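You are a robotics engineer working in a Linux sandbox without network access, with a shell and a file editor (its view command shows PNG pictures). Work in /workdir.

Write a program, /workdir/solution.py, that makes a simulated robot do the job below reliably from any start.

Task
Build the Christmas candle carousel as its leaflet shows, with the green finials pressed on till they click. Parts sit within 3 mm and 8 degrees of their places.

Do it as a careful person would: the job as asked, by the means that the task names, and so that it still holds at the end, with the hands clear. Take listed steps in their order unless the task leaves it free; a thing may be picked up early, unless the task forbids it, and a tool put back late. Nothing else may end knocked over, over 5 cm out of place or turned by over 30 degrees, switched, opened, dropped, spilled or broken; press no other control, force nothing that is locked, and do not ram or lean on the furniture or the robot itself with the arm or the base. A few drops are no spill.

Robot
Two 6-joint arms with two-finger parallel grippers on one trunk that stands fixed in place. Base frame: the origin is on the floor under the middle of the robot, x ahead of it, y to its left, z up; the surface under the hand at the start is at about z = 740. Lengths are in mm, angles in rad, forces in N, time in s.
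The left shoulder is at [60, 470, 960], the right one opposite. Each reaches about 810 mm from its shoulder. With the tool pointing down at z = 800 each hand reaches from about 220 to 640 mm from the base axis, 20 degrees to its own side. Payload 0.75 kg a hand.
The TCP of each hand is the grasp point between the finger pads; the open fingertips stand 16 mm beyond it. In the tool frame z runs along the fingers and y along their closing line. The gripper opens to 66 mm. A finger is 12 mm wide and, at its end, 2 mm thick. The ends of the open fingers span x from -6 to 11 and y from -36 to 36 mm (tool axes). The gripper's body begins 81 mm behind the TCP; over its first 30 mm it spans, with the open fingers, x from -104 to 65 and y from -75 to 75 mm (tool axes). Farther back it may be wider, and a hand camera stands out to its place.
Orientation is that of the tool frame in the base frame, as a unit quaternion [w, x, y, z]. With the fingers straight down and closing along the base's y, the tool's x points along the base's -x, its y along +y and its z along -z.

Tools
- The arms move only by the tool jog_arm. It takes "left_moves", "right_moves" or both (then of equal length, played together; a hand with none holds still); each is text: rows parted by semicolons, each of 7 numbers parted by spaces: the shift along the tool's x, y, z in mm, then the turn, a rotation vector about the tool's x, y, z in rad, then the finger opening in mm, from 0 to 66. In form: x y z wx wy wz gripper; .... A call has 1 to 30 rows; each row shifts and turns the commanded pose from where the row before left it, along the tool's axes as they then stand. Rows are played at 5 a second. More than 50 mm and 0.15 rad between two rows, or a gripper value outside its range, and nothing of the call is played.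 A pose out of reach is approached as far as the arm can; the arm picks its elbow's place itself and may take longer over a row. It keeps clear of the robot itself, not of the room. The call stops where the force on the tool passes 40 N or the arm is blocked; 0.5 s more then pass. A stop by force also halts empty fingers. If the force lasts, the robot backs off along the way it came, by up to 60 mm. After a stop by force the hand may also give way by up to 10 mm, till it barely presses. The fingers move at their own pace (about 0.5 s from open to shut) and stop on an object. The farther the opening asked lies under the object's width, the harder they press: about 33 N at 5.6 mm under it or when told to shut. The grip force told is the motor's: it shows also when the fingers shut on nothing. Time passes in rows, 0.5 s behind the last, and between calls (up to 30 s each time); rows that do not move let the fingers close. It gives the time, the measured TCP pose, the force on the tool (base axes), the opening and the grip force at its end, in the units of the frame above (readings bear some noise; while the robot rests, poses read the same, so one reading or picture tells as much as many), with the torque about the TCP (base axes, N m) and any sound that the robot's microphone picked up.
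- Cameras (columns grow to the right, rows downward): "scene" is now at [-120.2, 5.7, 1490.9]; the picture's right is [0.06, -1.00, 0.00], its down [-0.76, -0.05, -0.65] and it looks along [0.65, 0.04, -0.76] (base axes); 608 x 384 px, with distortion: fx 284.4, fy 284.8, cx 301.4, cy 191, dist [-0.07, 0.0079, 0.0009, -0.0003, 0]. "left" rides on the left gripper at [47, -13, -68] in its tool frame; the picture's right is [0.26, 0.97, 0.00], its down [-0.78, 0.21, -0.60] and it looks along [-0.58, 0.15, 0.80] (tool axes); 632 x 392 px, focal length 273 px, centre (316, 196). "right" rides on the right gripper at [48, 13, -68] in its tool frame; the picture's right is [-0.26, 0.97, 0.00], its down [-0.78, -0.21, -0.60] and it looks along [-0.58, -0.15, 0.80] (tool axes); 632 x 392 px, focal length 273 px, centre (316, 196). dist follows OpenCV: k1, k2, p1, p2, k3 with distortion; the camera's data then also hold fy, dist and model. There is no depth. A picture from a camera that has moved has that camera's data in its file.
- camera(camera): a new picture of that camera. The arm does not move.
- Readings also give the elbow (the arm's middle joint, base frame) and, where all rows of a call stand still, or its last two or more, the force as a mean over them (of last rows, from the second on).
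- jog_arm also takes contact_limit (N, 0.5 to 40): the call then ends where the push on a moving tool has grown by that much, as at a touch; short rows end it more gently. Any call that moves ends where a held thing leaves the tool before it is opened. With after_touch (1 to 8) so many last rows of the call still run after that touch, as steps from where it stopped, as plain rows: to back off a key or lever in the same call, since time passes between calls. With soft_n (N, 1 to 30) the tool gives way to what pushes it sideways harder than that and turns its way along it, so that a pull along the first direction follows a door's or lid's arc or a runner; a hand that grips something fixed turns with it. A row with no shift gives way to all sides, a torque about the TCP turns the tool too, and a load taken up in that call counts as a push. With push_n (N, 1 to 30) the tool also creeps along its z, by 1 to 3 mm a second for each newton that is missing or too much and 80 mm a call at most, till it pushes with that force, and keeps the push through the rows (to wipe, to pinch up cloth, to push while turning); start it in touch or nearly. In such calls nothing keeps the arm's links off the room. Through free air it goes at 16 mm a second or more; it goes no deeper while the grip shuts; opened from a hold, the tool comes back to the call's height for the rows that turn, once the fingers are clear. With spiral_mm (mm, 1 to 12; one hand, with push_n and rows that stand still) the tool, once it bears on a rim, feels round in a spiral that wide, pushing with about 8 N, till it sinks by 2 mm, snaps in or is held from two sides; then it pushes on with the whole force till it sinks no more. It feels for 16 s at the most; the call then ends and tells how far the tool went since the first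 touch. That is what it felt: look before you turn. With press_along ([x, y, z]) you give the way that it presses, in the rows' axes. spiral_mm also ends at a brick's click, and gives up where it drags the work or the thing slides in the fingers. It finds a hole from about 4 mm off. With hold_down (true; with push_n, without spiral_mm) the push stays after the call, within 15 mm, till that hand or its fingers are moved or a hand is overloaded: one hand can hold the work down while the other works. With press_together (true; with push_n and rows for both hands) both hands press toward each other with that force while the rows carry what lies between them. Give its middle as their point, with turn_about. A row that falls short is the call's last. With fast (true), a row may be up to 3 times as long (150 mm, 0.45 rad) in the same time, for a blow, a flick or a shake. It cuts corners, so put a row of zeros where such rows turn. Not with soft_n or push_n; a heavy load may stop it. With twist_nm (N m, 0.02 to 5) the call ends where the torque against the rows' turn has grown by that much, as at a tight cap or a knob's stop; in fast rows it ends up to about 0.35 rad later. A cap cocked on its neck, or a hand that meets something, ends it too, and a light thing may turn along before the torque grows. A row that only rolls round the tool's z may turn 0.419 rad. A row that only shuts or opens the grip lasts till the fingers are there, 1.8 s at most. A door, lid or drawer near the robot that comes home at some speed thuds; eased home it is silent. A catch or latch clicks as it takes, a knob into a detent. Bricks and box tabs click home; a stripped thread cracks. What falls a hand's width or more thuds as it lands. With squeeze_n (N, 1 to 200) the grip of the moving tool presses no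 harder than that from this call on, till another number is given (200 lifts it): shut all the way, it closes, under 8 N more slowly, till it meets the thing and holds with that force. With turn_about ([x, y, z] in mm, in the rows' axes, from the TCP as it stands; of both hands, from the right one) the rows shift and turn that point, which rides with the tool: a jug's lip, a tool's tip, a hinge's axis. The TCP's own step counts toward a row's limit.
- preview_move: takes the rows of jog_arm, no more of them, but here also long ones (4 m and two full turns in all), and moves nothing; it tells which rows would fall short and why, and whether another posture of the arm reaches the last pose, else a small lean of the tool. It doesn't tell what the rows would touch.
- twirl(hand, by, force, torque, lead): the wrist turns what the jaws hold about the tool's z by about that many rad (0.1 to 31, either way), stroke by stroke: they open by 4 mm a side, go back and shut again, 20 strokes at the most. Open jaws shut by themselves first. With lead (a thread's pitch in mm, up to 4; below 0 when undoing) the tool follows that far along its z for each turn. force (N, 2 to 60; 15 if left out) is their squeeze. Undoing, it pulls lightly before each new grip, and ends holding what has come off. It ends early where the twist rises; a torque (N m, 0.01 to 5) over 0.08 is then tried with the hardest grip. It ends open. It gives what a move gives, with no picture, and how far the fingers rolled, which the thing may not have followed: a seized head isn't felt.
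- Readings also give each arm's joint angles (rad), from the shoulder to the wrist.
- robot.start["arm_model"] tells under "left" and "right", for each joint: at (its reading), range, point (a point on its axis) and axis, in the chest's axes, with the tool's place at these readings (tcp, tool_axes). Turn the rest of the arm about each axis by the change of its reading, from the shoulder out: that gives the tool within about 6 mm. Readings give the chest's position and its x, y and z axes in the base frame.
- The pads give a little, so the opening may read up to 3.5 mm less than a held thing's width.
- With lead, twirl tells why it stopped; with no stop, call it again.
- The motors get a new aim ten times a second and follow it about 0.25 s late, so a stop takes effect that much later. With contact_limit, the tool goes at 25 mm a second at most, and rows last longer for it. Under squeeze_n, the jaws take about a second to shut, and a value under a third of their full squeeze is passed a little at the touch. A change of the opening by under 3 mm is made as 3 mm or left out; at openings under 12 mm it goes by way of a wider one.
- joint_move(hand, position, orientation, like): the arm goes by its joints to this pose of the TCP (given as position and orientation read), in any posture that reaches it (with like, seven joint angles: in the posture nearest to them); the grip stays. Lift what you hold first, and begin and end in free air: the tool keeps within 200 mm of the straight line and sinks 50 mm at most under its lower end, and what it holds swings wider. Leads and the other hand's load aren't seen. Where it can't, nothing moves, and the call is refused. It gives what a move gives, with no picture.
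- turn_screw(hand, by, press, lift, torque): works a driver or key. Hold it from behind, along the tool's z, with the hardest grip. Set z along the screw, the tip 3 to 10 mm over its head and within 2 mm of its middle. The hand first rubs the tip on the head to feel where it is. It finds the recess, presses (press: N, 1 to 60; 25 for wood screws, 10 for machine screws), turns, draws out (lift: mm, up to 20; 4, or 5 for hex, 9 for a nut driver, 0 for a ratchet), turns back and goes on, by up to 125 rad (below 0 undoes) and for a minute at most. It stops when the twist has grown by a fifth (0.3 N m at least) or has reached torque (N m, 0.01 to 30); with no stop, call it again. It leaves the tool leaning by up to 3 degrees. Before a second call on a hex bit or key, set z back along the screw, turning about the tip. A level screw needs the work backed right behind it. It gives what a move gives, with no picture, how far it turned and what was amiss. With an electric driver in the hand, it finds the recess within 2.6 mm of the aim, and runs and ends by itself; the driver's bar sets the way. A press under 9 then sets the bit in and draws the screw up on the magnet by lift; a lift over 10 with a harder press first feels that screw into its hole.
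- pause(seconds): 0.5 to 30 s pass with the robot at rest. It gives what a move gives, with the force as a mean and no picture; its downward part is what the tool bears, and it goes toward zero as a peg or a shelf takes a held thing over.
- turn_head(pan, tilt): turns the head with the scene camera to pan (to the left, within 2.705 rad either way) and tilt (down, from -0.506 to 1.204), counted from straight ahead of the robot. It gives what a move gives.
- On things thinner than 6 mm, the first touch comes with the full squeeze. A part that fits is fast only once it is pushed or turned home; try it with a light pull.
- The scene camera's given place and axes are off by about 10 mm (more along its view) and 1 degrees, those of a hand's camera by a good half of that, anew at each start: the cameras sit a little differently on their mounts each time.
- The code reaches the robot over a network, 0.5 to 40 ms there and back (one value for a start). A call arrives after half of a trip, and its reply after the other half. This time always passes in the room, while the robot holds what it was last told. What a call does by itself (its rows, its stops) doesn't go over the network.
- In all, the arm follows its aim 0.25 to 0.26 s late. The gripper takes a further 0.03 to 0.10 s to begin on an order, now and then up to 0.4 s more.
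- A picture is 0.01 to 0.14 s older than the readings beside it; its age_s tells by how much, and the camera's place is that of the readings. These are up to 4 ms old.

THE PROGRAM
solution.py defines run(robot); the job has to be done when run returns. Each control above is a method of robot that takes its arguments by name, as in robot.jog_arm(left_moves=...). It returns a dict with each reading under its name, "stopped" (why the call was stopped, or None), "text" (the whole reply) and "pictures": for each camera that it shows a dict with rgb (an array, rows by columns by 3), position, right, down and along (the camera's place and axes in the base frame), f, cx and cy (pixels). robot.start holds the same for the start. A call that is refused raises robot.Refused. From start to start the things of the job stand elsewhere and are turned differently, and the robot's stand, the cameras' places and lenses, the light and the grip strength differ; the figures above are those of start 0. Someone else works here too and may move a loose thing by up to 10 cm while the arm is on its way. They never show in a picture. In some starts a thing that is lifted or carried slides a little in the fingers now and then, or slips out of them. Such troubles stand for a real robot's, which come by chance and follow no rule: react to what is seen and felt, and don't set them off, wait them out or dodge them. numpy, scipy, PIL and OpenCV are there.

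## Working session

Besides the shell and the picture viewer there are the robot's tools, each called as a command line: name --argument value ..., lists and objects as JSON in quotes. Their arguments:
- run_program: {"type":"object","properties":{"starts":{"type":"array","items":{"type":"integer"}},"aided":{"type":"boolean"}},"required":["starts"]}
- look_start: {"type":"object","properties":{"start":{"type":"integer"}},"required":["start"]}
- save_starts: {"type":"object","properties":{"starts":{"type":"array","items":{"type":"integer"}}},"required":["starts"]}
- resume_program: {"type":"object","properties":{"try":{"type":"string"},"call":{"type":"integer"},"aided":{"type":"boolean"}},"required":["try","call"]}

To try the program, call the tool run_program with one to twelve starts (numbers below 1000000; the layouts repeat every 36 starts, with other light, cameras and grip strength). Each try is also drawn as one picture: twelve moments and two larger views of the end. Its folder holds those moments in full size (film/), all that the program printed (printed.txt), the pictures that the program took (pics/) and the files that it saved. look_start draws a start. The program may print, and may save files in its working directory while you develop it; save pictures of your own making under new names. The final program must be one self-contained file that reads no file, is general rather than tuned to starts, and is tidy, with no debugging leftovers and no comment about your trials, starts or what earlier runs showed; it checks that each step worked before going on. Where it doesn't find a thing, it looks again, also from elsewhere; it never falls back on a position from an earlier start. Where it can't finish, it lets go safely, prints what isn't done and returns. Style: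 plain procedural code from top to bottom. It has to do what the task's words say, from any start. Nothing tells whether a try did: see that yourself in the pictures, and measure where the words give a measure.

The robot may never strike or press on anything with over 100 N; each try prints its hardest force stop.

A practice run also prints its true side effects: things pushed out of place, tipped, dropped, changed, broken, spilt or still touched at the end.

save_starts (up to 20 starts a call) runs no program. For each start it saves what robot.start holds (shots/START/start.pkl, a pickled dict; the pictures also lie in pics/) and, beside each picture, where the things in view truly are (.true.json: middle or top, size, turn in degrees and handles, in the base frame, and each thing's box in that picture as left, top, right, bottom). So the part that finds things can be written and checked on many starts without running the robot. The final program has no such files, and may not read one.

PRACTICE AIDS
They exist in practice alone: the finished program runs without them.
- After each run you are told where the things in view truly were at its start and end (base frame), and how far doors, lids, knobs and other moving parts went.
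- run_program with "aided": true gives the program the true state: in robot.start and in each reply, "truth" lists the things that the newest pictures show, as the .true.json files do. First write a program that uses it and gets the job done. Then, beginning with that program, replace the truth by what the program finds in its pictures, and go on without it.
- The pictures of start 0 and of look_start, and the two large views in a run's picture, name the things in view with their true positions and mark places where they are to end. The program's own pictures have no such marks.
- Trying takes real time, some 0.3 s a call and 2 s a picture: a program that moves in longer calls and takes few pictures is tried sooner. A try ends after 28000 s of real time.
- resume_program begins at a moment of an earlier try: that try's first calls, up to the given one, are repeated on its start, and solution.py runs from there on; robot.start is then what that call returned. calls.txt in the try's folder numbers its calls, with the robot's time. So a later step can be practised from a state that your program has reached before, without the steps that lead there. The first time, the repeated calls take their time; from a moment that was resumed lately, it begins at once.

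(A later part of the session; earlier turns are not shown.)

```bash
cd /workdir && cat src/c_vision.py src/d_arm.py
```

```text
# ---------------------------------------------------------------- fitting shapes to pictures

EDGE_NOISE = 1.3


def edge_signs():
    """For two colours: the rgb weights that grow from the first to the second, or zeros if none do."""
    signs = np.zeros((7, 7, 3), np.float32)
    for others, colour, sign in (([WOOD, YELLOW, GREEN, PALE, BLACK, UNKNOWN], RED, (1.5, -2.5, 0.5)),
                                 ([WOOD, YELLOW, PALE, UNKNOWN], GREEN, (-2.4, 2.0, -0.8)),
                                 ([PALE], WOOD, (1.5, 0.3, -2.0)), ([PALE], YELLOW, (1.0, 0.3, -2.2)),
                                 ([WOOD, PALE, UNKNOWN], BLACK, (-0.7, -0.7, -0.7))):
        signs[others, colour], signs[colour, others] = sign, np.negative(sign)
    return signs


EDGE_SIGN = edge_signs()


def node(T, shape=None, parent=None, **more):
    """A thing or a camera: its pose T counts from its parent's."""
    return dict(T=T, shape=shape, parent=parent, **more)


def world(item):
    return item['T'] if item['parent'] is None else world(item['parent']) @ item['T']


def hang(item, parent, T):
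    """Gives the item this parent and this pose in the room."""
    item.update(parent=parent, T=T if parent is None else inverse(world(parent)) @ T)


def among(item, items):
    return any(item is other for other in items)


def lineage(item):
    return [] if item is None else [item] + lineage(item['parent'])


def project(view, points):
    """Pixels of points given in the camera's axes."""
    return points[..., :2] / np.maximum(points[..., 2:], 1.0) * view['f'] + view['centre']


def sight(view, pixels):
    """Directions, in the camera's axes, in which pixels look."""
    flat = (np.asarray(pixels, float) - view['centre']) / view['f']
    return unit(np.concatenate([flat, np.ones(flat.shape[:-1] + (1,))], -1))


def lookup(image, pixels, outside=0):
    """Values of an image at a 2-d array of pixels."""
    return cv2.remap(image, pixels.astype(np.float32), None, cv2.INTER_LINEAR,
                     borderMode=cv2.BORDER_CONSTANT, borderValue=(outside,) * 4)


def cast(shape, eye, rays):
    """Distance and colour of what rays from the eye meet first, all in the shape's axes."""
    depth = np.full(len(rays), np.inf)
    colour = np.full(len(rays), UNKNOWN)
    if len(shape['cones']):
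        x, y, r0, z0, r1, z1, paint = shape['cones'].T
        middle = np.c_[x, y, (z0 + z1) / 2] - eye
        reach = np.maximum(r0, r1) ** 2 + (z1 - z0) ** 2 / 4
        i, j = np.nonzero((middle ** 2).sum(1) - (rays @ middle.T) ** 2 < reach)
        d, slope = rays[i], ((r1 - r0) / (z1 - z0))[j]
        ex, ey, er = eye[0] - x[j], eye[1] - y[j], r0[j] + slope * (eye[2] - z0[j])
        a = d[:, 0] ** 2 + d[:, 1] ** 2 - (slope * d[:, 2]) ** 2 + 1e-14
        b = ex * d[:, 0] + ey * d[:, 1] - er * slope * d[:, 2]
        square = b * b - a * (ex * ex + ey * ey - er * er)
        t = (np.sqrt(np.abs(square)) * [[-1], [1]] - b) / a
        share = (eye[2] + t * d[:, 2] - z0[j]) / (z1 - z0)[j]
        t = np.where((square > 0) & (share >= 0) & (share <= 1) & (t > 0), t, np.inf).min(0)
        order = np.argsort(-t)[np.isinf(t).sum():]
        depth[i[order]], colour[i[order]] = t[order], paint[j[order]]
    for planes, paint in shape['blocks']:
        rate = rays @ planes[:, :3].T + 1e-12
        t = -(planes[:, :3] @ eye + planes[:, 3]) / rate
        enter, leave = np.where(rate < 0, t, -np.inf).max(1), np.where(rate > 0, t, np.inf).min(1)
        hit = (enter < leave) & (enter > 0) & (enter < depth)
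        depth[hit], colour[hit] = enter[hit], paint
    return depth, colour


def cast_all(view, things, rays):
    """Distance, colour and number of the thing that each of a camera's rays meets first."""
    depth = np.full(len(rays), np.inf)
    colour, owner = np.full(len(rays), UNKNOWN), np.full(len(rays), -1)
    camera = world(view)
    for number, thing in enumerate(things):
        T = inverse(world(thing)) @ camera
        local = rays @ T[:3, :3].T
        middle = thing['shape']['middle'] - T[:3, 3]
        near = np.nonzero(middle @ middle - (local @ middle) ** 2 < thing['shape']['reach'] ** 2)[0]
        if len(near):
            t, paint = cast(thing['shape'], T[:3, 3], local[near])
            first = t < depth[near]
            depth[near[first]], colour[near[first]], owner[near[first]] = t[first], paint[first], number
    return depth, colour, owner


def spread(counts):
    """For runs of the given lengths: each member's run, and its place from 0 to 1 in that run."""
    run = np.repeat(np.arange(len(counts)), counts)
    return run, (np.arange(len(run)) - (np.cumsum(counts) - counts)[run] + 0.5) / counts[run]


def outline(shape, eye, spacing):
    """Points and tangents on all lines of a shape that may show as edges from the eye."""
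    lines = shape['lines']
    if len(shape['cones']):
        x, y, r0, z0, r1, z1 = shape['cones'].T[:6]
        cosine = (r0 + (r1 - r0) / (z1 - z0) * (eye[2] - z0)) / (np.hypot(eye[0] - x, eye[1] - y) + 1e-9)
        grazed = (np.abs(cosine) < 1) & (z1 > z0 + 0.1)
        for sign in (-1, 1):
            a = np.arctan2(eye[1] - y, eye[0] - x) + sign * np.arccos(np.clip(cosine, -1, 1))
            c, s = np.cos(a), np.sin(a)
            lines = np.r_[lines, np.c_[x + r0 * c, y + r0 * s, z0, x + r1 * c, y + r1 * s, z1][grazed]]
    span = lines[:, 3:] - lines[:, :3]
    run, share = spread(np.round(np.linalg.norm(span, axis=1) / spacing).astype(int))
    points, tangents = lines[run, :3] + span[run] * share[:, None], unit(span[run])
    run, share = spread(np.round(2 * np.pi * shape['rims'][:, 2] / spacing).astype(int))
    x, y, r, z, out0, up0, out1, up1, sharp = shape['rims'][run].T
    c, s = np.cos(2 * np.pi * share), np.sin(2 * np.pi * share)
    out, up = (eye[0] - x) * c + (eye[1] - y) * s - r, eye[2] - z
    front0, front1 = out0 * out + up0 * up > 0, out1 * out + up1 * up > 0
    shows = np.where(sharp > 0, front0 | front1, front0 != front1)
    return (np.r_[points, np.c_[x + r * c, y + r * s, z][shows]],
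            np.r_[tangents, np.c_[-s, c, 0 * c][shows]])


def edges_of(view, thing, scene, gap=3.0):
    """The edge points of a thing that a view should show, with the colours on both sides."""
    T = inverse(world(view)) @ world(thing)
    eye = inverse(T)[:3, 3]
    distance = max(np.linalg.norm(thing['shape']['middle'] - eye), 70)
    local, tangents = outline(thing['shape'], eye, gap * distance / view['f'])
    points = apply(T, local)
    pixels = project(view, points)
    keep = (points[:, 2] > 25) & in_sight(view, pixels)
    local, points, pixels = local[keep], points[keep], pixels[keep]
    normals = unit(project(view, points + tangents[keep] @ T[:3, :3].T * 0.05) - pixels)[:, ::-1] * [1, -1]
    depth, colour, owner = cast_all(view, scene, sight(view, np.r_[pixels - normals, pixels + normals]))
    distance = np.linalg.norm(points, axis=1)
    behind, colour = depth.reshape(2, -1) - distance, colour.reshape(2, -1)
    own = owner.reshape(2, -1) == [other is thing for other in scene].index(True)
    slack = 3 + distance / 60
    keep = (behind.min(0) > -slack) & (own & (np.abs(behind) < slack)).any(0)
    crease = (colour[0] == colour[1]) & (behind.max(0) < slack)
    return dict(local=local[keep], normals=normals[keep], colours=colour.T[keep], crease=crease[keep])


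def value_at(image, pixels):
    places = np.clip(pixels + 0.5, 0, np.array(image.shape[::-1]) - 1).astype(int)
    return image[places[..., 1], places[..., 0]]


def in_sight(view, pixels):
    return value_at(view['free'], pixels)


def edge_strength(change, colours):
    """How well colour changes across edges (edges by places by rgb) agree with the expected colours."""
    size = np.linalg.norm(change, axis=-1)
    expected = EDGE_SIGN[colours[:, 0], colours[:, 1]]
    signed = np.einsum('npc,nc->np', change, expected)
    return np.where(expected.any(1)[:, None], np.clip(signed, 0, size), size)


def find_edges(view, edges, pixels, reach):
    """How far along its normal each edge point's match lies, and how distinct it is."""
    steps = np.arange(-reach - 1, reach + 1.01, 0.5)
    places = pixels[:, None] + edges['normals'][:, None] * steps[:, None]
    profile = cv2.remap(view['smooth'], places.astype(np.float32), None, cv2.INTER_CUBIC)
    change = (profile[:, 2:] - profile[:, :-2]) / (profile.mean((1, 2), keepdims=True) + 25)
    strength = edge_strength(change, edges['colours'])
    before, here, after = strength[:, :-2], strength[:, 1:-1], strength[:, 2:]
    steps = steps[2:-2]
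    merit = np.where((here >= before) & (here > after), np.sqrt(here) * np.exp(-0.7 * (steps / reach) ** 2), 0)
    best = (np.arange(len(pixels)), merit.argmax(1))
    bend = np.minimum(before[best] - 2 * here[best] + after[best], -1e-9)
    offset = steps[best[1]] + np.clip(0.25 * (before[best] - after[best]) / bend, -0.25, 0.25)
    return offset, np.clip((here[best] - 0.03) / 0.12, 0, 1) * (merit[best] > 0)


def fit(views, things, free, scene=(), reaches=(6, 4, 3, 2, 2)):
    """Moves the free nodes, given as (node, spread of shift and turn in its own axes), till
    the edges of the things lie on those in the views. Notes in each thing which share of
    its edges was found, and returns the covariance of the free poses."""
    scene = list(things) + [other for other in scene if not among(other, things)]
    priors = [item['T'].copy() for item, _ in free]
    stiffness = np.zeros((6 * len(free),) * 2)
    for k, (_, sigma) in enumerate(free):
        sigma = np.asarray(sigma, float)
        stiffness[6 * k:6 * k + 6, 6 * k:6 * k + 6] = np.linalg.inv(sigma if sigma.ndim == 2 else np.diag(sigma ** 2))
    normal = stiffness
    for reach in reaches:
        matches = []
        for view in views:
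            for thing in things:
                edges = edges_of(view, thing, scene, 4.0 if reach > 3 else 2.5)
                if len(edges['local']):
                    pixels = project(view, apply(inverse(world(view)) @ world(thing), edges['local']))
                    offset, weight = find_edges(view, edges, pixels, reach)
                    matches.append((view, thing, edges, (pixels * edges['normals']).sum(1) + offset, weight))
        for softness in (0.6, 0.35, 0.25):
            for thing in things:
                thing.update(edge_count=0, edge_hits=0.0, share=0.0)
            normal = stiffness.copy()
            pull = -stiffness @ np.concatenate([between(prior, item['T']) for prior, (item, _) in zip(priors, free)])
            for view, thing, edges, found, weight in matches:
                to_camera = inverse(world(view))
                points = apply(to_camera @ world(thing), edges['local'])
                n = edges['normals']
                miss = found - (project(view, points) * n).sum(1)
                slope = np.c_[n, -(n * points[:, :2]).sum(1) / points[:, 2]] * view['f'] / points[:, 2:]
                rows = np.zeros((len(n), len(pull)))
                for k, (item, _) in enumerate(free):
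                    sign = among(item, lineage(thing)) - among(item, lineage(view))
                    if sign:
                        T = to_camera @ world(item)
                        rows[:, 6 * k:6 * k + 3] = sign * slope @ T[:3, :3]
                        rows[:, 6 * k + 3:6 * k + 6] = sign * np.cross(points - T[:3, 3], slope) @ T[:3, :3]
                worth = np.where(edges['crease'], 0.4, 1.0)
                trust = worth * weight / (1 + (miss / (softness * reach)) ** 2) / EDGE_NOISE ** 2
                normal += rows.T @ (rows * trust[:, None])
                pull += rows.T @ (trust * miss)
                thing['edge_count'] += worth.sum()
                thing['edge_hits'] += (worth * np.minimum(2 * weight, 1) * (np.abs(miss) < 1)).sum()
                thing['share'] = thing['edge_hits'] / thing['edge_count']
            step = np.linalg.solve(normal, pull)
            for k, (item, _) in enumerate(free):
                item['T'] = item['T'] @ twist(step[6 * k:6 * k + 6])
    return np.linalg.inv(normal)


def edge_scores(view, edges, pixels):
    """Mean distinctness of edges at other places (edges by places by 2)."""
    n = edges['normals'].astype(np.float32)[:, None]
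    change = lookup(view['across'], pixels) * n[..., :1] + lookup(view['downward'], pixels) * n[..., 1:]
    worth = np.where(edges['crease'], 0.4, 1.0)
    return worth @ np.minimum(edge_strength(change, edges['colours']) / 0.12, 1) / worth.sum()


def colour_bits(image):
    """For each pixel, one bit for every colour that it may be."""
    hue, strength, light = np.moveaxis(cv2.cvtColor(image + 2, cv2.COLOR_RGB2HSV), -1, 0)
    tinted = strength * light > 7
    masks = {RED: tinted & (np.abs(wrap(hue + 5, 360)) < 18) & (strength > 0.24),
             GREEN: tinted & (np.abs(hue - 127) < 51) & (strength > 0.18),
             BLACK: (light < 40) | (light < 85) & (strength < 0.35),
             YELLOW: (np.abs(hue - 42) < 11) & (strength > 0.62),
             WOOD: tinted & (np.abs(hue - 33) < 18) & (strength > 0.21),
             PALE: (strength < 0.4) & (light > 35)}
    return sum(mask.astype(np.uint8) << colour for colour, mask in masks.items())


def make_view(rgb, f, centre, T, parent=None):
    """A picture with its camera, prepared for the search for edges."""
    image = rgb.astype(np.float32)
    smooth, soft = cv2.GaussianBlur(image, (0, 0), 0.7), cv2.GaussianBlur(image, (0, 0), 1.2)
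    level = cv2.GaussianBlur(image.mean(2), (0, 0), 3)[..., None] + 25
    free = np.zeros(rgb.shape[:2], bool)
    free[4:-4, 4:-4] = True
    return node(T, None, parent, f=f, centre=np.array(centre, float), free=free, smooth=smooth,
                colours=colour_bits(smooth), across=cv2.Sobel(soft, cv2.CV_32F, 1, 0) / 8 / level,
                downward=cv2.Sobel(soft, cv2.CV_32F, 0, 1) / 8 / level)
# ---------------------------------------------------------------- the arms' geometry

UPPER_ARM, FOREARM, HAND = np.array([59.55, 0, 300]), 300.0, 199.75
LOWEST = np.array([-2.0, -1.8, 0.04, -3.05, -1.83, -3.05])
HIGHEST = np.array([2.0, 1.25, 2.85, 3.05, 2.2, 3.05])
PARKED = np.array([0.0, -0.75, 2.0, 0.0, 1.6, 0.0])
POINTING_DOWN = ry(np.pi)
GIVE = np.array([0, 5, 2.5, 15, 9.5, 0]) * 1e-6  # rad for each N mm on a joint
ARMS, THINGS, SURROUNDINGS, SOUNDS = [], [], [], []


def make_arm(robot, name, side):
    mount = shift([48.8, -12.5 * side, -67.7]) @ rz(-0.26 * side) @ ry(-0.638) @ rz(np.pi / 2)
    return dict(robot=robot, name=name, side=side, shoulder=np.array([60, 470.0 * side, 960]), mount=mount,
                tint=np.ones(3), footing=np.eye(4), offsets=np.zeros(6), flange=np.eye(4), trim=np.eye(4), fixes=[],
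                command=None, opening=66.0, held=None)


def other_arm(arm):
    return ARMS[arm is ARMS[0]]


def links(arm, q):
    """Poses of shoulder, elbow, wrist and tool at the joint angles q."""
    q = np.moveaxis(np.asarray(q, float), -1, 0)
    shoulder = shift(arm['shoulder']) @ rz(q[0]) @ ry(q[1])
    elbow = shoulder @ shift(UPPER_ARM) @ ry(q[2])
    wrist = elbow @ rise(FOREARM) @ rz(q[3]) @ ry(q[4])
    return shoulder, elbow, wrist, wrist @ rise(HAND) @ rz(q[5])


def tool_at(arm, q):
    """Where the calibrated tool is when the joints read q."""
    return arm['trim'] @ arm['footing'] @ links(arm, q + arm['offsets'])[3] @ arm['flange']


def joints_for(arm, T, bent):
    """Joint readings that bring the tool to T with the wrist bent this way (1 or -1); the arm is straight if T is
    out of reach."""
    T = inverse(arm['trim'] @ arm['footing']) @ T @ inverse(arm['flange'])
    wrist = T[..., :3, 3] - HAND * T[..., :3, 2] - arm['shoulder']
    upper, kink = length(UPPER_ARM), np.arctan2(UPPER_ARM[0], UPPER_ARM[2])
    bend = np.arccos(np.clip((length(wrist) ** 2 - upper ** 2 - FOREARM ** 2) / (2 * upper * FOREARM), -1, 1))
    pitch = (np.arctan2(length(wrist[..., :2]), wrist[..., 2])
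             - np.arctan2(FOREARM * np.sin(bend), upper + FOREARM * np.cos(bend)))
    rest = ry(-pitch - bend) @ rz(-heading(wrist)) @ T
    return np.stack([heading(wrist), pitch - kink, bend + kink,
                     np.arctan2(bent * rest[..., 1, 2], bent * rest[..., 0, 2]), bent * lean(rest),
                     np.arctan2(bent * rest[..., 2, 1], -bent * rest[..., 2, 0])], -1) - arm['offsets']


def wrist_bent(arm, q):
    return np.sign(q[..., 4] + arm['offsets'][4])


def strain(arm, q, steering=True):
    """A cost of joint angles, endless where they are of no use. Steering needs a bent wrist."""
    margin = np.minimum(q - LOWEST, HIGHEST - q).min(-1)
    bend, wrist = q[..., 2] - 0.2, np.abs(q[..., 4] + arm['offsets'][4]) if steering else 1.0
    cost = (3 * np.maximum(0.25 - margin, 0) + 2 * np.maximum(0.6 - bend, 0) + 4 * np.maximum(0.55 - wrist, 0)
            + 0.1 * q[..., 3] ** 2 + 0.03 * q[..., 5] ** 2)
    return np.where((margin > 0.07) & (bend > 0.27) & (wrist > 0.3), cost, np.inf)


def joint_lines(arm, q):
    """A point on each joint's axis, and the axes."""
    shoulder, elbow, wrist, tool = (T[:3] for T in links(arm, q))
    return (np.array([shoulder[:, 3]] * 2 + [elbow[:, 3]] + [wrist[:, 3]] * 3),
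            np.array([(0, 0, 1), shoulder[:, 1], elbow[:, 1], elbow[:, 2], wrist[:, 1], tool[:, 2]]))


def levers(arm, q, point=(0, 0, 0)):
    """How far a point of the tool moves for a turn of each joint."""
    places, axes = joint_lines(arm, q)
    return np.cross(axes, apply(links(arm, q)[3], point) - places)


def play_of(arm, q):
    """How far each joint's command lies off its reading under the arm's weight, and the friction's share to
    either side of that."""
    places, axes = joint_lines(arm, q)
    torque = np.zeros(6)
    for mass, middle, joints in ((0.8, places[3] + 90 * axes[5], 6), (0.75, (places[2] + places[3]) / 2, 3),
                                 (0.8, 0.3 * places[1] + 0.7 * places[2], 2)):
        torque[:joints] += (np.cross(middle - places[:joints], [0, 0, -0.00981 * mass]) * axes[:joints]).sum(1)
    sag = [0, -4.3, 0, 0, -0.3, 0] - torque * [0, 2.85, 1.45, 13, 6, 0]
    friction = [2.3, 10.2, 4.0, 2.1, 2.8, 1.8] + np.abs(torque) * [0, 1.4, 0, 0, 0, 0]
    return sag / 1000, friction / 1000
```

```bash
cd /workdir && cat src/e_clear.py src/f_move.py src/g_look.py
```

```text
# ---------------------------------------------------------------- keeping clear of things

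def hand_balls():
    """Balls (x, y, z, radius) that fill the shut hand, and for each the side of the finger that it is on."""
    balls = []
    for z, count in ((15.1, 4), (13, 4), (10, 3), (6, 3), (1, 3), (-5, 3), (-13, 3), (-23, 3), (-35, 3), (-52, 3)):
        radius = min(0.8 + 0.24 * (FINGERTIP - z), 13)
        half = min(4.8 + 0.33 * (FINGERTIP - z), 26) - 0.8 * radius
        balls += [(PAD_X + x, side * radius, z, radius, side)
                  for x in np.linspace(-half, half, count) for side in (-1, 1)]
    balls += [(x, y, -85, 16, 0) for x, y in grid((-16, 14), np.linspace(-62, 62, 7))]
    balls += [(-6, 0, -120, 33, 0), (-6, 0, -145, 33, 0), (-55, 0, -116, 27, 0), (-82, 0, -116, 29, 0),
              (57, 0, -82, 27, 0), (0, 0, -170, 42, 0), (0, 0, -200, 45, 0)]
    return np.array(balls)[:, :4], np.array(balls)[:, 4]


HAND_BALLS, FINGER_SIDES = hand_balls()


def balls_of(shape):
    """Balls that roughly fill a part."""
    balls = []
    for x, y, half_x, half_y, radius, bottom, top in shape['bulk']:
        if radius > 20:
            balls += [(*place, (bottom + top) / 2, 9) for place in ring(radius - 8, 20)]
        elif radius > 0:
            inset = min(radius, (top - bottom) / 2)
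            balls += [(x, y, z, radius) for z in np.linspace(bottom + inset, top - inset, int((top - bottom) / 11) + 1)]
    return np.array(balls)


def arm_balls(arm, q, width, load=None):
    """Middles and radii of balls that fill hand, forearm and load, and how unsure the place of each is."""
    local, sides = HAND_BALLS, FINGER_SIDES
    doubt = np.clip(1 + (FINGERTIP - local[:, 2]) / 100, 1, 3)
    if load is not None:
        balls = balls_of(load['shape'])
        local = np.r_[local, np.c_[apply(load['T'], balls[:, :3]), balls[:, 3]]]
        doubt, sides = np.r_[doubt, np.ones(len(balls))], np.r_[sides, np.zeros(len(balls))]
    tool = tool_at(arm, q)
    hand = apply(tool, local[:, :3]) + np.multiply.outer(width, sides / 2)[..., None] * tool[..., None, :3, 1]
    forearm = apply(links(arm, q + arm['offsets'])[1], grid([0], [0], [0, 70, 130, 190, 245]))
    return np.concatenate([hand, forearm], -2), np.r_[local[:, 3], [42] * 5], np.r_[doubt, [3] * 5]


def distances(points, things, beyond=np.inf):
    """Distances from points to the bulk of the things; those past beyond are not worked out."""
    flat = points.reshape(-1, 3).astype(np.float32)
    nearest = np.broadcast_to(beyond, points.shape[:-1]).astype(np.float32).ravel()
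    squares = (flat ** 2).sum(1)
    for thing in things:
        T, shape = world(thing).astype(np.float32), thing['shape']
        middle = apply(T, shape['middle']).astype(np.float32)
        near = np.nonzero(squares - flat @ (2 * middle) + middle @ middle < (nearest + float(shape['reach'])) ** 2)[0]
        if len(near):
            px, py, pz = T[:3, :3].T @ (flat[near] - T[:3, 3]).T
            least = nearest[near]
            for x, y, half_x, half_y, radius, bottom, top in shape['bulk'].tolist():
                dx, dy = np.maximum(np.abs(px - x) - half_x, 0), np.maximum(np.abs(py - y) - half_y, 0)
                out, up = np.sqrt(dx * dx + dy * dy) - radius, np.maximum(bottom - pz, pz - top)
                least = np.minimum(least, np.sqrt(np.maximum(out, 0) ** 2 + np.maximum(up, 0) ** 2))
            nearest[near] = least
    return nearest.reshape(points.shape[:-1])


def room(arm, q, width, things, load=None, enough=8.0):
    """The least gap between the arm at q and the things, in mm at the fingertips; other parts need more."""
    middles, radii, doubt = arm_balls(arm, q, width, load)
    return ((distances(middles, things, radii + enough * doubt) - radii) / doubt).min(-1)


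HAND_BULK = make_shape(bulk=[(PAD_X, 0, 8, 40, 4, -10, 16), (0, 0, 20, 55, 6, -70, -10), (0, 0, 25, 70, 6, -100, -70),
                             (-17, 0, 82, 22, 6, -138, -62), (0, 0, 0, 0, 45, -245, -100)])
FOREARM_BULK = make_shape(bulk=[(0, 0, 0, 0, 48, -45, 345)])


def arm_bulk(arm, q=None):
    q = arm['q'] if q is None else q
    return [node(tool_at(arm, q), HAND_BULK), node(links(arm, q)[1], FOREARM_BULK)]


def resting(*but):
    """The things that are in no hand, but for those given."""
    left_out = [arm['held'] for arm in ARMS] + list(but)
    return [thing for thing in THINGS if not among(thing, left_out)]


def obstacles(*but):
    return resting(*but) + SURROUNDINGS
# ---------------------------------------------------------------- moving the arms

def hear(reply):
    """Notes the readings of a reply. The position reads finer than the joints, so it corrects them."""
    for arm in ARMS:
        name, mirror = arm['name'], -arm['side']
        q = np.array(reply[name + '_joint angles'])[[0, 1, 3, 4, 5, 6]] * [mirror, 1, 1, mirror, 1, mirror]
        q += (reply[name + '_position'] - links(arm, q)[3][:3, 3]) @ np.linalg.pinv(levers(arm, q))
        arm.update(q=q, width=reply[name + '_gripper_width'], force=np.array(reply[name + '_contact_force']))
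    SOUNDS.extend((reply.get('heard') or '').replace(',', ' ').split())
    dbg(reply.get('heard') and ('HEARD', reply['heard']) or None)
    return reply


def joint_move(arm, command):
    """Sends the joints to a command; tells whether the robot took it."""
    T, mirror = links(arm, command)[3], -arm['side']
    try:
        reply = hear(arm['robot'].joint_move(
            hand=arm['name'], position=T[:3, 3].tolist(),
            orientation=np.roll(Rotation.from_matrix(T[:3, :3]).as_quat(), 1).tolist(),
            like=np.insert(command * [mirror, 1, 1, mirror, 1, mirror], 2, 0).tolist()))
    except arm['robot'].Refused as refusal:
        dbg('REFUSED', arm['name'], refusal, command)
        return False
    arm['command'] = command
    if reply['stopped'] or np.abs(arm['q'] - command).max() > 0.15:
        dbg('JM STOPPED', reply['stopped'], arm['q'] - command)
        arm['command'] = None
        raise Trouble('the %s arm was stopped on its way' % arm['name'])
    return True


def jog(arm, rows, **options):
    text = ';'.join(' '.join('%.5f' % value for value in (*row, arm['opening'])) for row in rows)
    reply = hear(arm['robot'].jog_arm(**{arm['name'] + '_moves': text}, **options))
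    if reply['stopped'] or 'out of reach' in reply['text'] or 'push_n' in options:
        dbg('JOG', arm['name'], reply['stopped'], reply['text'][:300])
        arm['command'] = None
    return reply


def grip(arm, opening):
    arm['opening'] = float(opening)
    return jog(arm, np.zeros((2, 6)))


def steer(arm, commands, **options):
    """Leads the joints' command from where it is through these. Returns the last reply."""
    poses = links(arm, [arm['command'], *commands])[3]
    rows = []
    for start, end in zip(poses, poses[1:]):
        step = between(start, end)
        count = int(max(length(step[:3]) / 49, length(step[3:]) / 0.148)) + 1
        rows += [between(twist(step * k / count), twist(step * (k + 1) / count)) for k in range(count)]
    arm['command'] = commands[-1]
    for first in range(0, len(rows), 30):
        reply = jog(arm, rows[first:first + 30], **options)
        if arm['command'] is None:
            break
    return reply


def follow(arm, path, **options):
    """Leads the joints through the readings on a path, allowing for sag and friction. Returns the last reply."""
    if arm['command'] is None and not joint_move(arm, arm['q'] + play_of(arm, arm['q'])[0]):
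        arm['command'] = arm['q']
    commands, last = [arm['command']], arm['q']
    for q in path:
        sag, friction = play_of(arm, q)
        taut = np.clip(commands[-1] - last - sag, -friction, friction)
        moved = np.clip((q - last) / 0.0002, -1, 1)
        commands.append(q + sag + moved * friction + (1 - np.abs(moved)) * taut)
        last = q
    return steer(arm, commands[1:], **options)


def glide(arm, T, pace=8.0, **options):
    """Moves the tool straight to T, by so many mm a row."""
    start = tool_at(arm, arm['q'])
    step = between(start, T)
    count = int(max(length(step[:3]), 150 * length(step[3:])) / pace) + 2
    shares = np.arange(1, count + 1) / count
    poses = np.array([start @ twist(step * share) for share in 1.5 * shares - 0.5 * shares ** 2])
    path = joints_for(arm, poses, wrist_bent(arm, arm['q']))
    if np.abs(np.diff(np.r_[[arm['q']], path], axis=0)).max() > 0.6:
        raise Trouble('the wrist cannot follow')
    return follow(arm, path, **options)


def settle(arm, T, pace):
    """Glides to T and aims beyond it while the tool falls short; returns by how much it misses in the end."""
    aim = T
    for _ in range(3):
        glide(arm, aim, pace)
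        miss = (T - tool_at(arm, arm['q']))[:3, 3]
        dbg('  settle', miss)
        if arm['command'] is None or length(miss * [1, 1, 0.5]) < 1.1:
            break
        aim = shift(np.clip(0.4 * miss, -1, 1)) @ aim
    return length(miss)


def detours(arm, q):
    """Joint readings that have the hand ever farther up and away from where it is at q."""
    T, raising = tool_at(arm, q), np.array([0, -1, 0.25, 0, 0, 0])
    lifted = joints_for(arm, np.array([rise(60) @ T, rise(130) @ T, rise(40) @ T @ rise(-80)]), wrist_bent(arm, q))
    found = np.array([q + 0.15 * raising, lifted[0], lifted[1], q + 0.35 * raising, lifted[2], q + 0.6 * raising])
    return [q] + list(np.clip(found, LOWEST + 0.1, HIGHEST - 0.1))


def route(arm, goal, least_detour=0):
    """Joint readings to pass on a free way to the goal, or None if there is none."""
    things = obstacles() + arm_bulk(other_arm(arm))
    ends = np.array([arm['q'], goal])
    wanted = np.clip(0.7 * room(arm, ends, arm['width'], things, arm['held'], 14), 0.5, 10)
    outward, inward = detours(arm, arm['q']), detours(arm, goal)
    best, best_room = None, 0.3
    for first, second in sorted(grid(*[range(least_detour, len(outward))] * 2).astype(int).tolist(), key=sum):
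        stops = [outward[first]] * (first > 0) + [inward[second]] * (second > 0) + [goal]
        passed = np.concatenate([np.linspace(a, b, int(np.abs((b - a) * [3, 3, 2, 1, 1, 0.6]).max() / 0.04) + 2)[1:]
                                 for a, b in zip([arm['q']] + stops, stops)])
        away = np.abs(passed[:, None] - ends) @ [550, 550, 400, 150, 200, 80]
        needed = np.clip(away / 8, wanted, 12).min(1)
        least = (room(arm, passed, arm['width'], things, arm['held'], 14) / needed).min()
        if least > best_room and min(q[2] for q in stops) > 0.4:
            best, best_room = stops, least
        if best_room >= 1:
            break
    dbg(best_room < 1 and ('route room', arm['name'], best_room, wanted))
    return best


def swing(arm, q, halvings=2):
    """Turns all joints evenly to q; tells whether they went. What the robot refuses as one joint move goes in rows
    or in halves."""
    sag, friction = play_of(arm, q)
    if joint_move(arm, q + sag + np.sign(q - arm['q']) * friction):
        return True
    path = np.linspace(arm['q'], q, int(np.abs((q - arm['q']) * [3, 3, 2, 1, 1, 1]).max() / 0.08) + 3)
    if np.isinf(strain(arm, path)).any():
        return halvings and swing(arm, path.mean(0), halvings - 1) and swing(arm, q, halvings - 1)
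    follow(arm, path[1:])
    if arm['command'] is None:
        raise Trouble('the %s arm was stopped on its way' % arm['name'])
    return np.abs(arm['q'] - q).max() < 0.05


def travel(arm, goal):
    """Moves the arm through free air to these joint readings."""
    for least_detour in (0, 1, 3, 5):
        stops = route(arm, goal, least_detour)
        if stops and all(swing(arm, q) for q in stops):
            arm['trim'] = np.eye(4)
            return
    raise Trouble('there is no free way for the %s arm' % arm['name'])


def get_clear(arm):
    """Draws the hand a short way straight out from among the things, if it is that near them."""
    if room(arm, arm['q'], arm['width'], obstacles(), arm['held']) < 4:
        T, up = tool_at(arm, arm['q']), np.array([0, 0, 1])
        ways = unit([up, -T[:3, 2], up - T[:3, 2], arm['shoulder'] - T[:3, 3]])
        q = joints_for(arm, shift(np.multiply.outer(range(4, 41, 4), ways)) @ T, wrist_bent(arm, arm['q']))
        gaps = room(arm, q, arm['width'], obstacles(), arm['held']) - np.isinf(strain(arm, q, steering=False))
        dbg('get clear', arm['name'], gaps.sum(0))
        glide(arm, shift(40 * ways[gaps.sum(0).argmax()]) @ T, 4.0)


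def park(arm):
    if np.abs(arm['q'] - PARKED).max() > 0.1:
        travel(arm, PARKED)
# ---------------------------------------------------------------- looking

def table_tint(view):
    """The camera's colour cast, from the grey table."""
    pixels = project(view, apply(inverse(world(view)), grid(range(260, 660, 10), range(-420, 420, 10), [TABLE_TOP])))
    colours = lookup(view['smooth'], pixels[in_sight(view, pixels)][None])[0]
    colours = colours[colours[:, 1] > 0.5 * np.percentile(colours[:, 1], 90)]
    colours = colours / colours.mean(1, keepdims=True)
    return np.median(colours[colours[:, 2] >= np.percentile(colours[:, 2], 92) - 0.06], 0)


def look_from_head(robot):
    picture = robot.camera(camera='scene')['pictures']['scene']
    lens = np.array([[picture['f'], 0, picture['cx']], [0, picture.get('fy', picture['f']), picture['cy']], [0, 0, 1]])
    ideal = lens.copy()
    ideal[1, 1] = picture['f']
    T = shift(picture['position'])
    T[:3, :3] = Rotation.from_matrix(np.c_[picture['right'], picture['down'], picture['along']]).as_matrix()
    rgb = cv2.undistort(picture['rgb'], lens, np.array(picture.get('dist', np.zeros(5))), None, ideal)
    optics = picture['f'], (picture['cx'] - 0.5, picture['cy'] - 0.5), T
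    rgb = rgb / table_tint(make_view(rgb, *optics))
    view = make_view(rgb, *optics)
    dbg_view(view, rgb, None)
    return view


def look(arm, masked=True):
    """A picture of the hand's camera. Its parent is the tool, on which a held thing then hangs too."""
    picture = arm['robot'].camera(camera=arm['name'])['pictures'][arm['name']]
    tool = node(tool_at(arm, arm['q']), finger_shape(arm['width']))
    rgb = picture['rgb'] / arm['tint']
    view = make_view(rgb, picture['f'], (picture['cx'] - 0.5, picture['cy'] - 0.5), arm['mount'], tool)
    if arm['held'] is not None:
        arm['held']['parent'] = tool
    if masked:
        view['free'] &= ~covered_by(view, [tool], 3)
    dbg_view(view, rgb, arm)
    return view


def outlooks(arm, target, ranges, banks=(0,)):
    """Places of the hand's camera that have the target in the free middle of the picture, with joints and ranges."""
    eye = arm['mount'][:3, 3]
    spin, tilt, bank, distance, bent = grid(around(24), np.arange(-0.52, 0.95, 0.17), banks, ranges, (1, -1)).T
    poses = (shift(target) @ rz(spin) @ ry(-tilt) @ rx(bank) @ POINTING_DOWN
             @ shift(-eye - np.outer(distance, unit([0, 0, 55] - eye))))
    return apply(poses, eye), joints_for(arm, poses, bent), distance


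def viewpoint(arm, target, ranges, slope, azimuth=None, others=(), ignored=(), sights=None):
    """Joint readings from which the hand's camera sees the target from one of the ranges, looking down by about this
    slope and, if given, along about one of these azimuths. The others are further things to keep clear of, and the
    ignored ones do not count as hiding the sights."""
    eyes, q, distance = outlooks(arm, target, ranges)
    gaze = unit(target - eyes)
    cost = (strain(arm, q, steering=False) + 4 * (np.arcsin(-gaze[:, 2]) - slope) ** 2
            + np.abs(distance - ranges[0]) / 80 + 0.1 * np.abs(q - arm['q']).sum(1))
    if azimuth is not None:
        cost += 2 * (wrap(heading(gaze)[:, None] - np.ravel(azimuth)) ** 2).min(1)
    few = np.argsort(cost)[:min(400, np.isfinite(cost).sum())]
    if len(few):
        gap = room(arm, q[few], 66, obstacles() + (list(others) or arm_bulk(other_arm(arm))), None, 12)
        cost = cost[few] + np.where(gap < 7, np.inf, 0.15 * (12 - gap))
        for aim in [target] if sights is None else sights:
            line = aim + np.linspace(0.08, 0.9, 32)[:, None, None] * (eyes[few] - aim)
            cost += 0.5 * (6 - distances(line, obstacles(*ignored) + list(others), 6).min(0))
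        if np.isfinite(cost.min()):
            return q[few[cost.argmin()]]
    raise Trouble('the %s hand has no view of the place' % arm['name'])


def look_at(arm, target, ranges, slope, azimuth=None, **more):
    travel(arm, viewpoint(arm, target, ranges, slope, azimuth, **more))
    grip(arm, 66)
    return look(arm)


def view_of(target, ranges, slope, **more):
    """A view of the target from the hand that gets there more easily."""
    near, far = sorted(ARMS, key=lambda arm: length(arm['shoulder'] - target))
    try:
        park(far)
        return look_at(near, target, ranges, slope, **more)
    except Trouble:
        park(near)
        return look_at(far, target, ranges, slope, **more)
```

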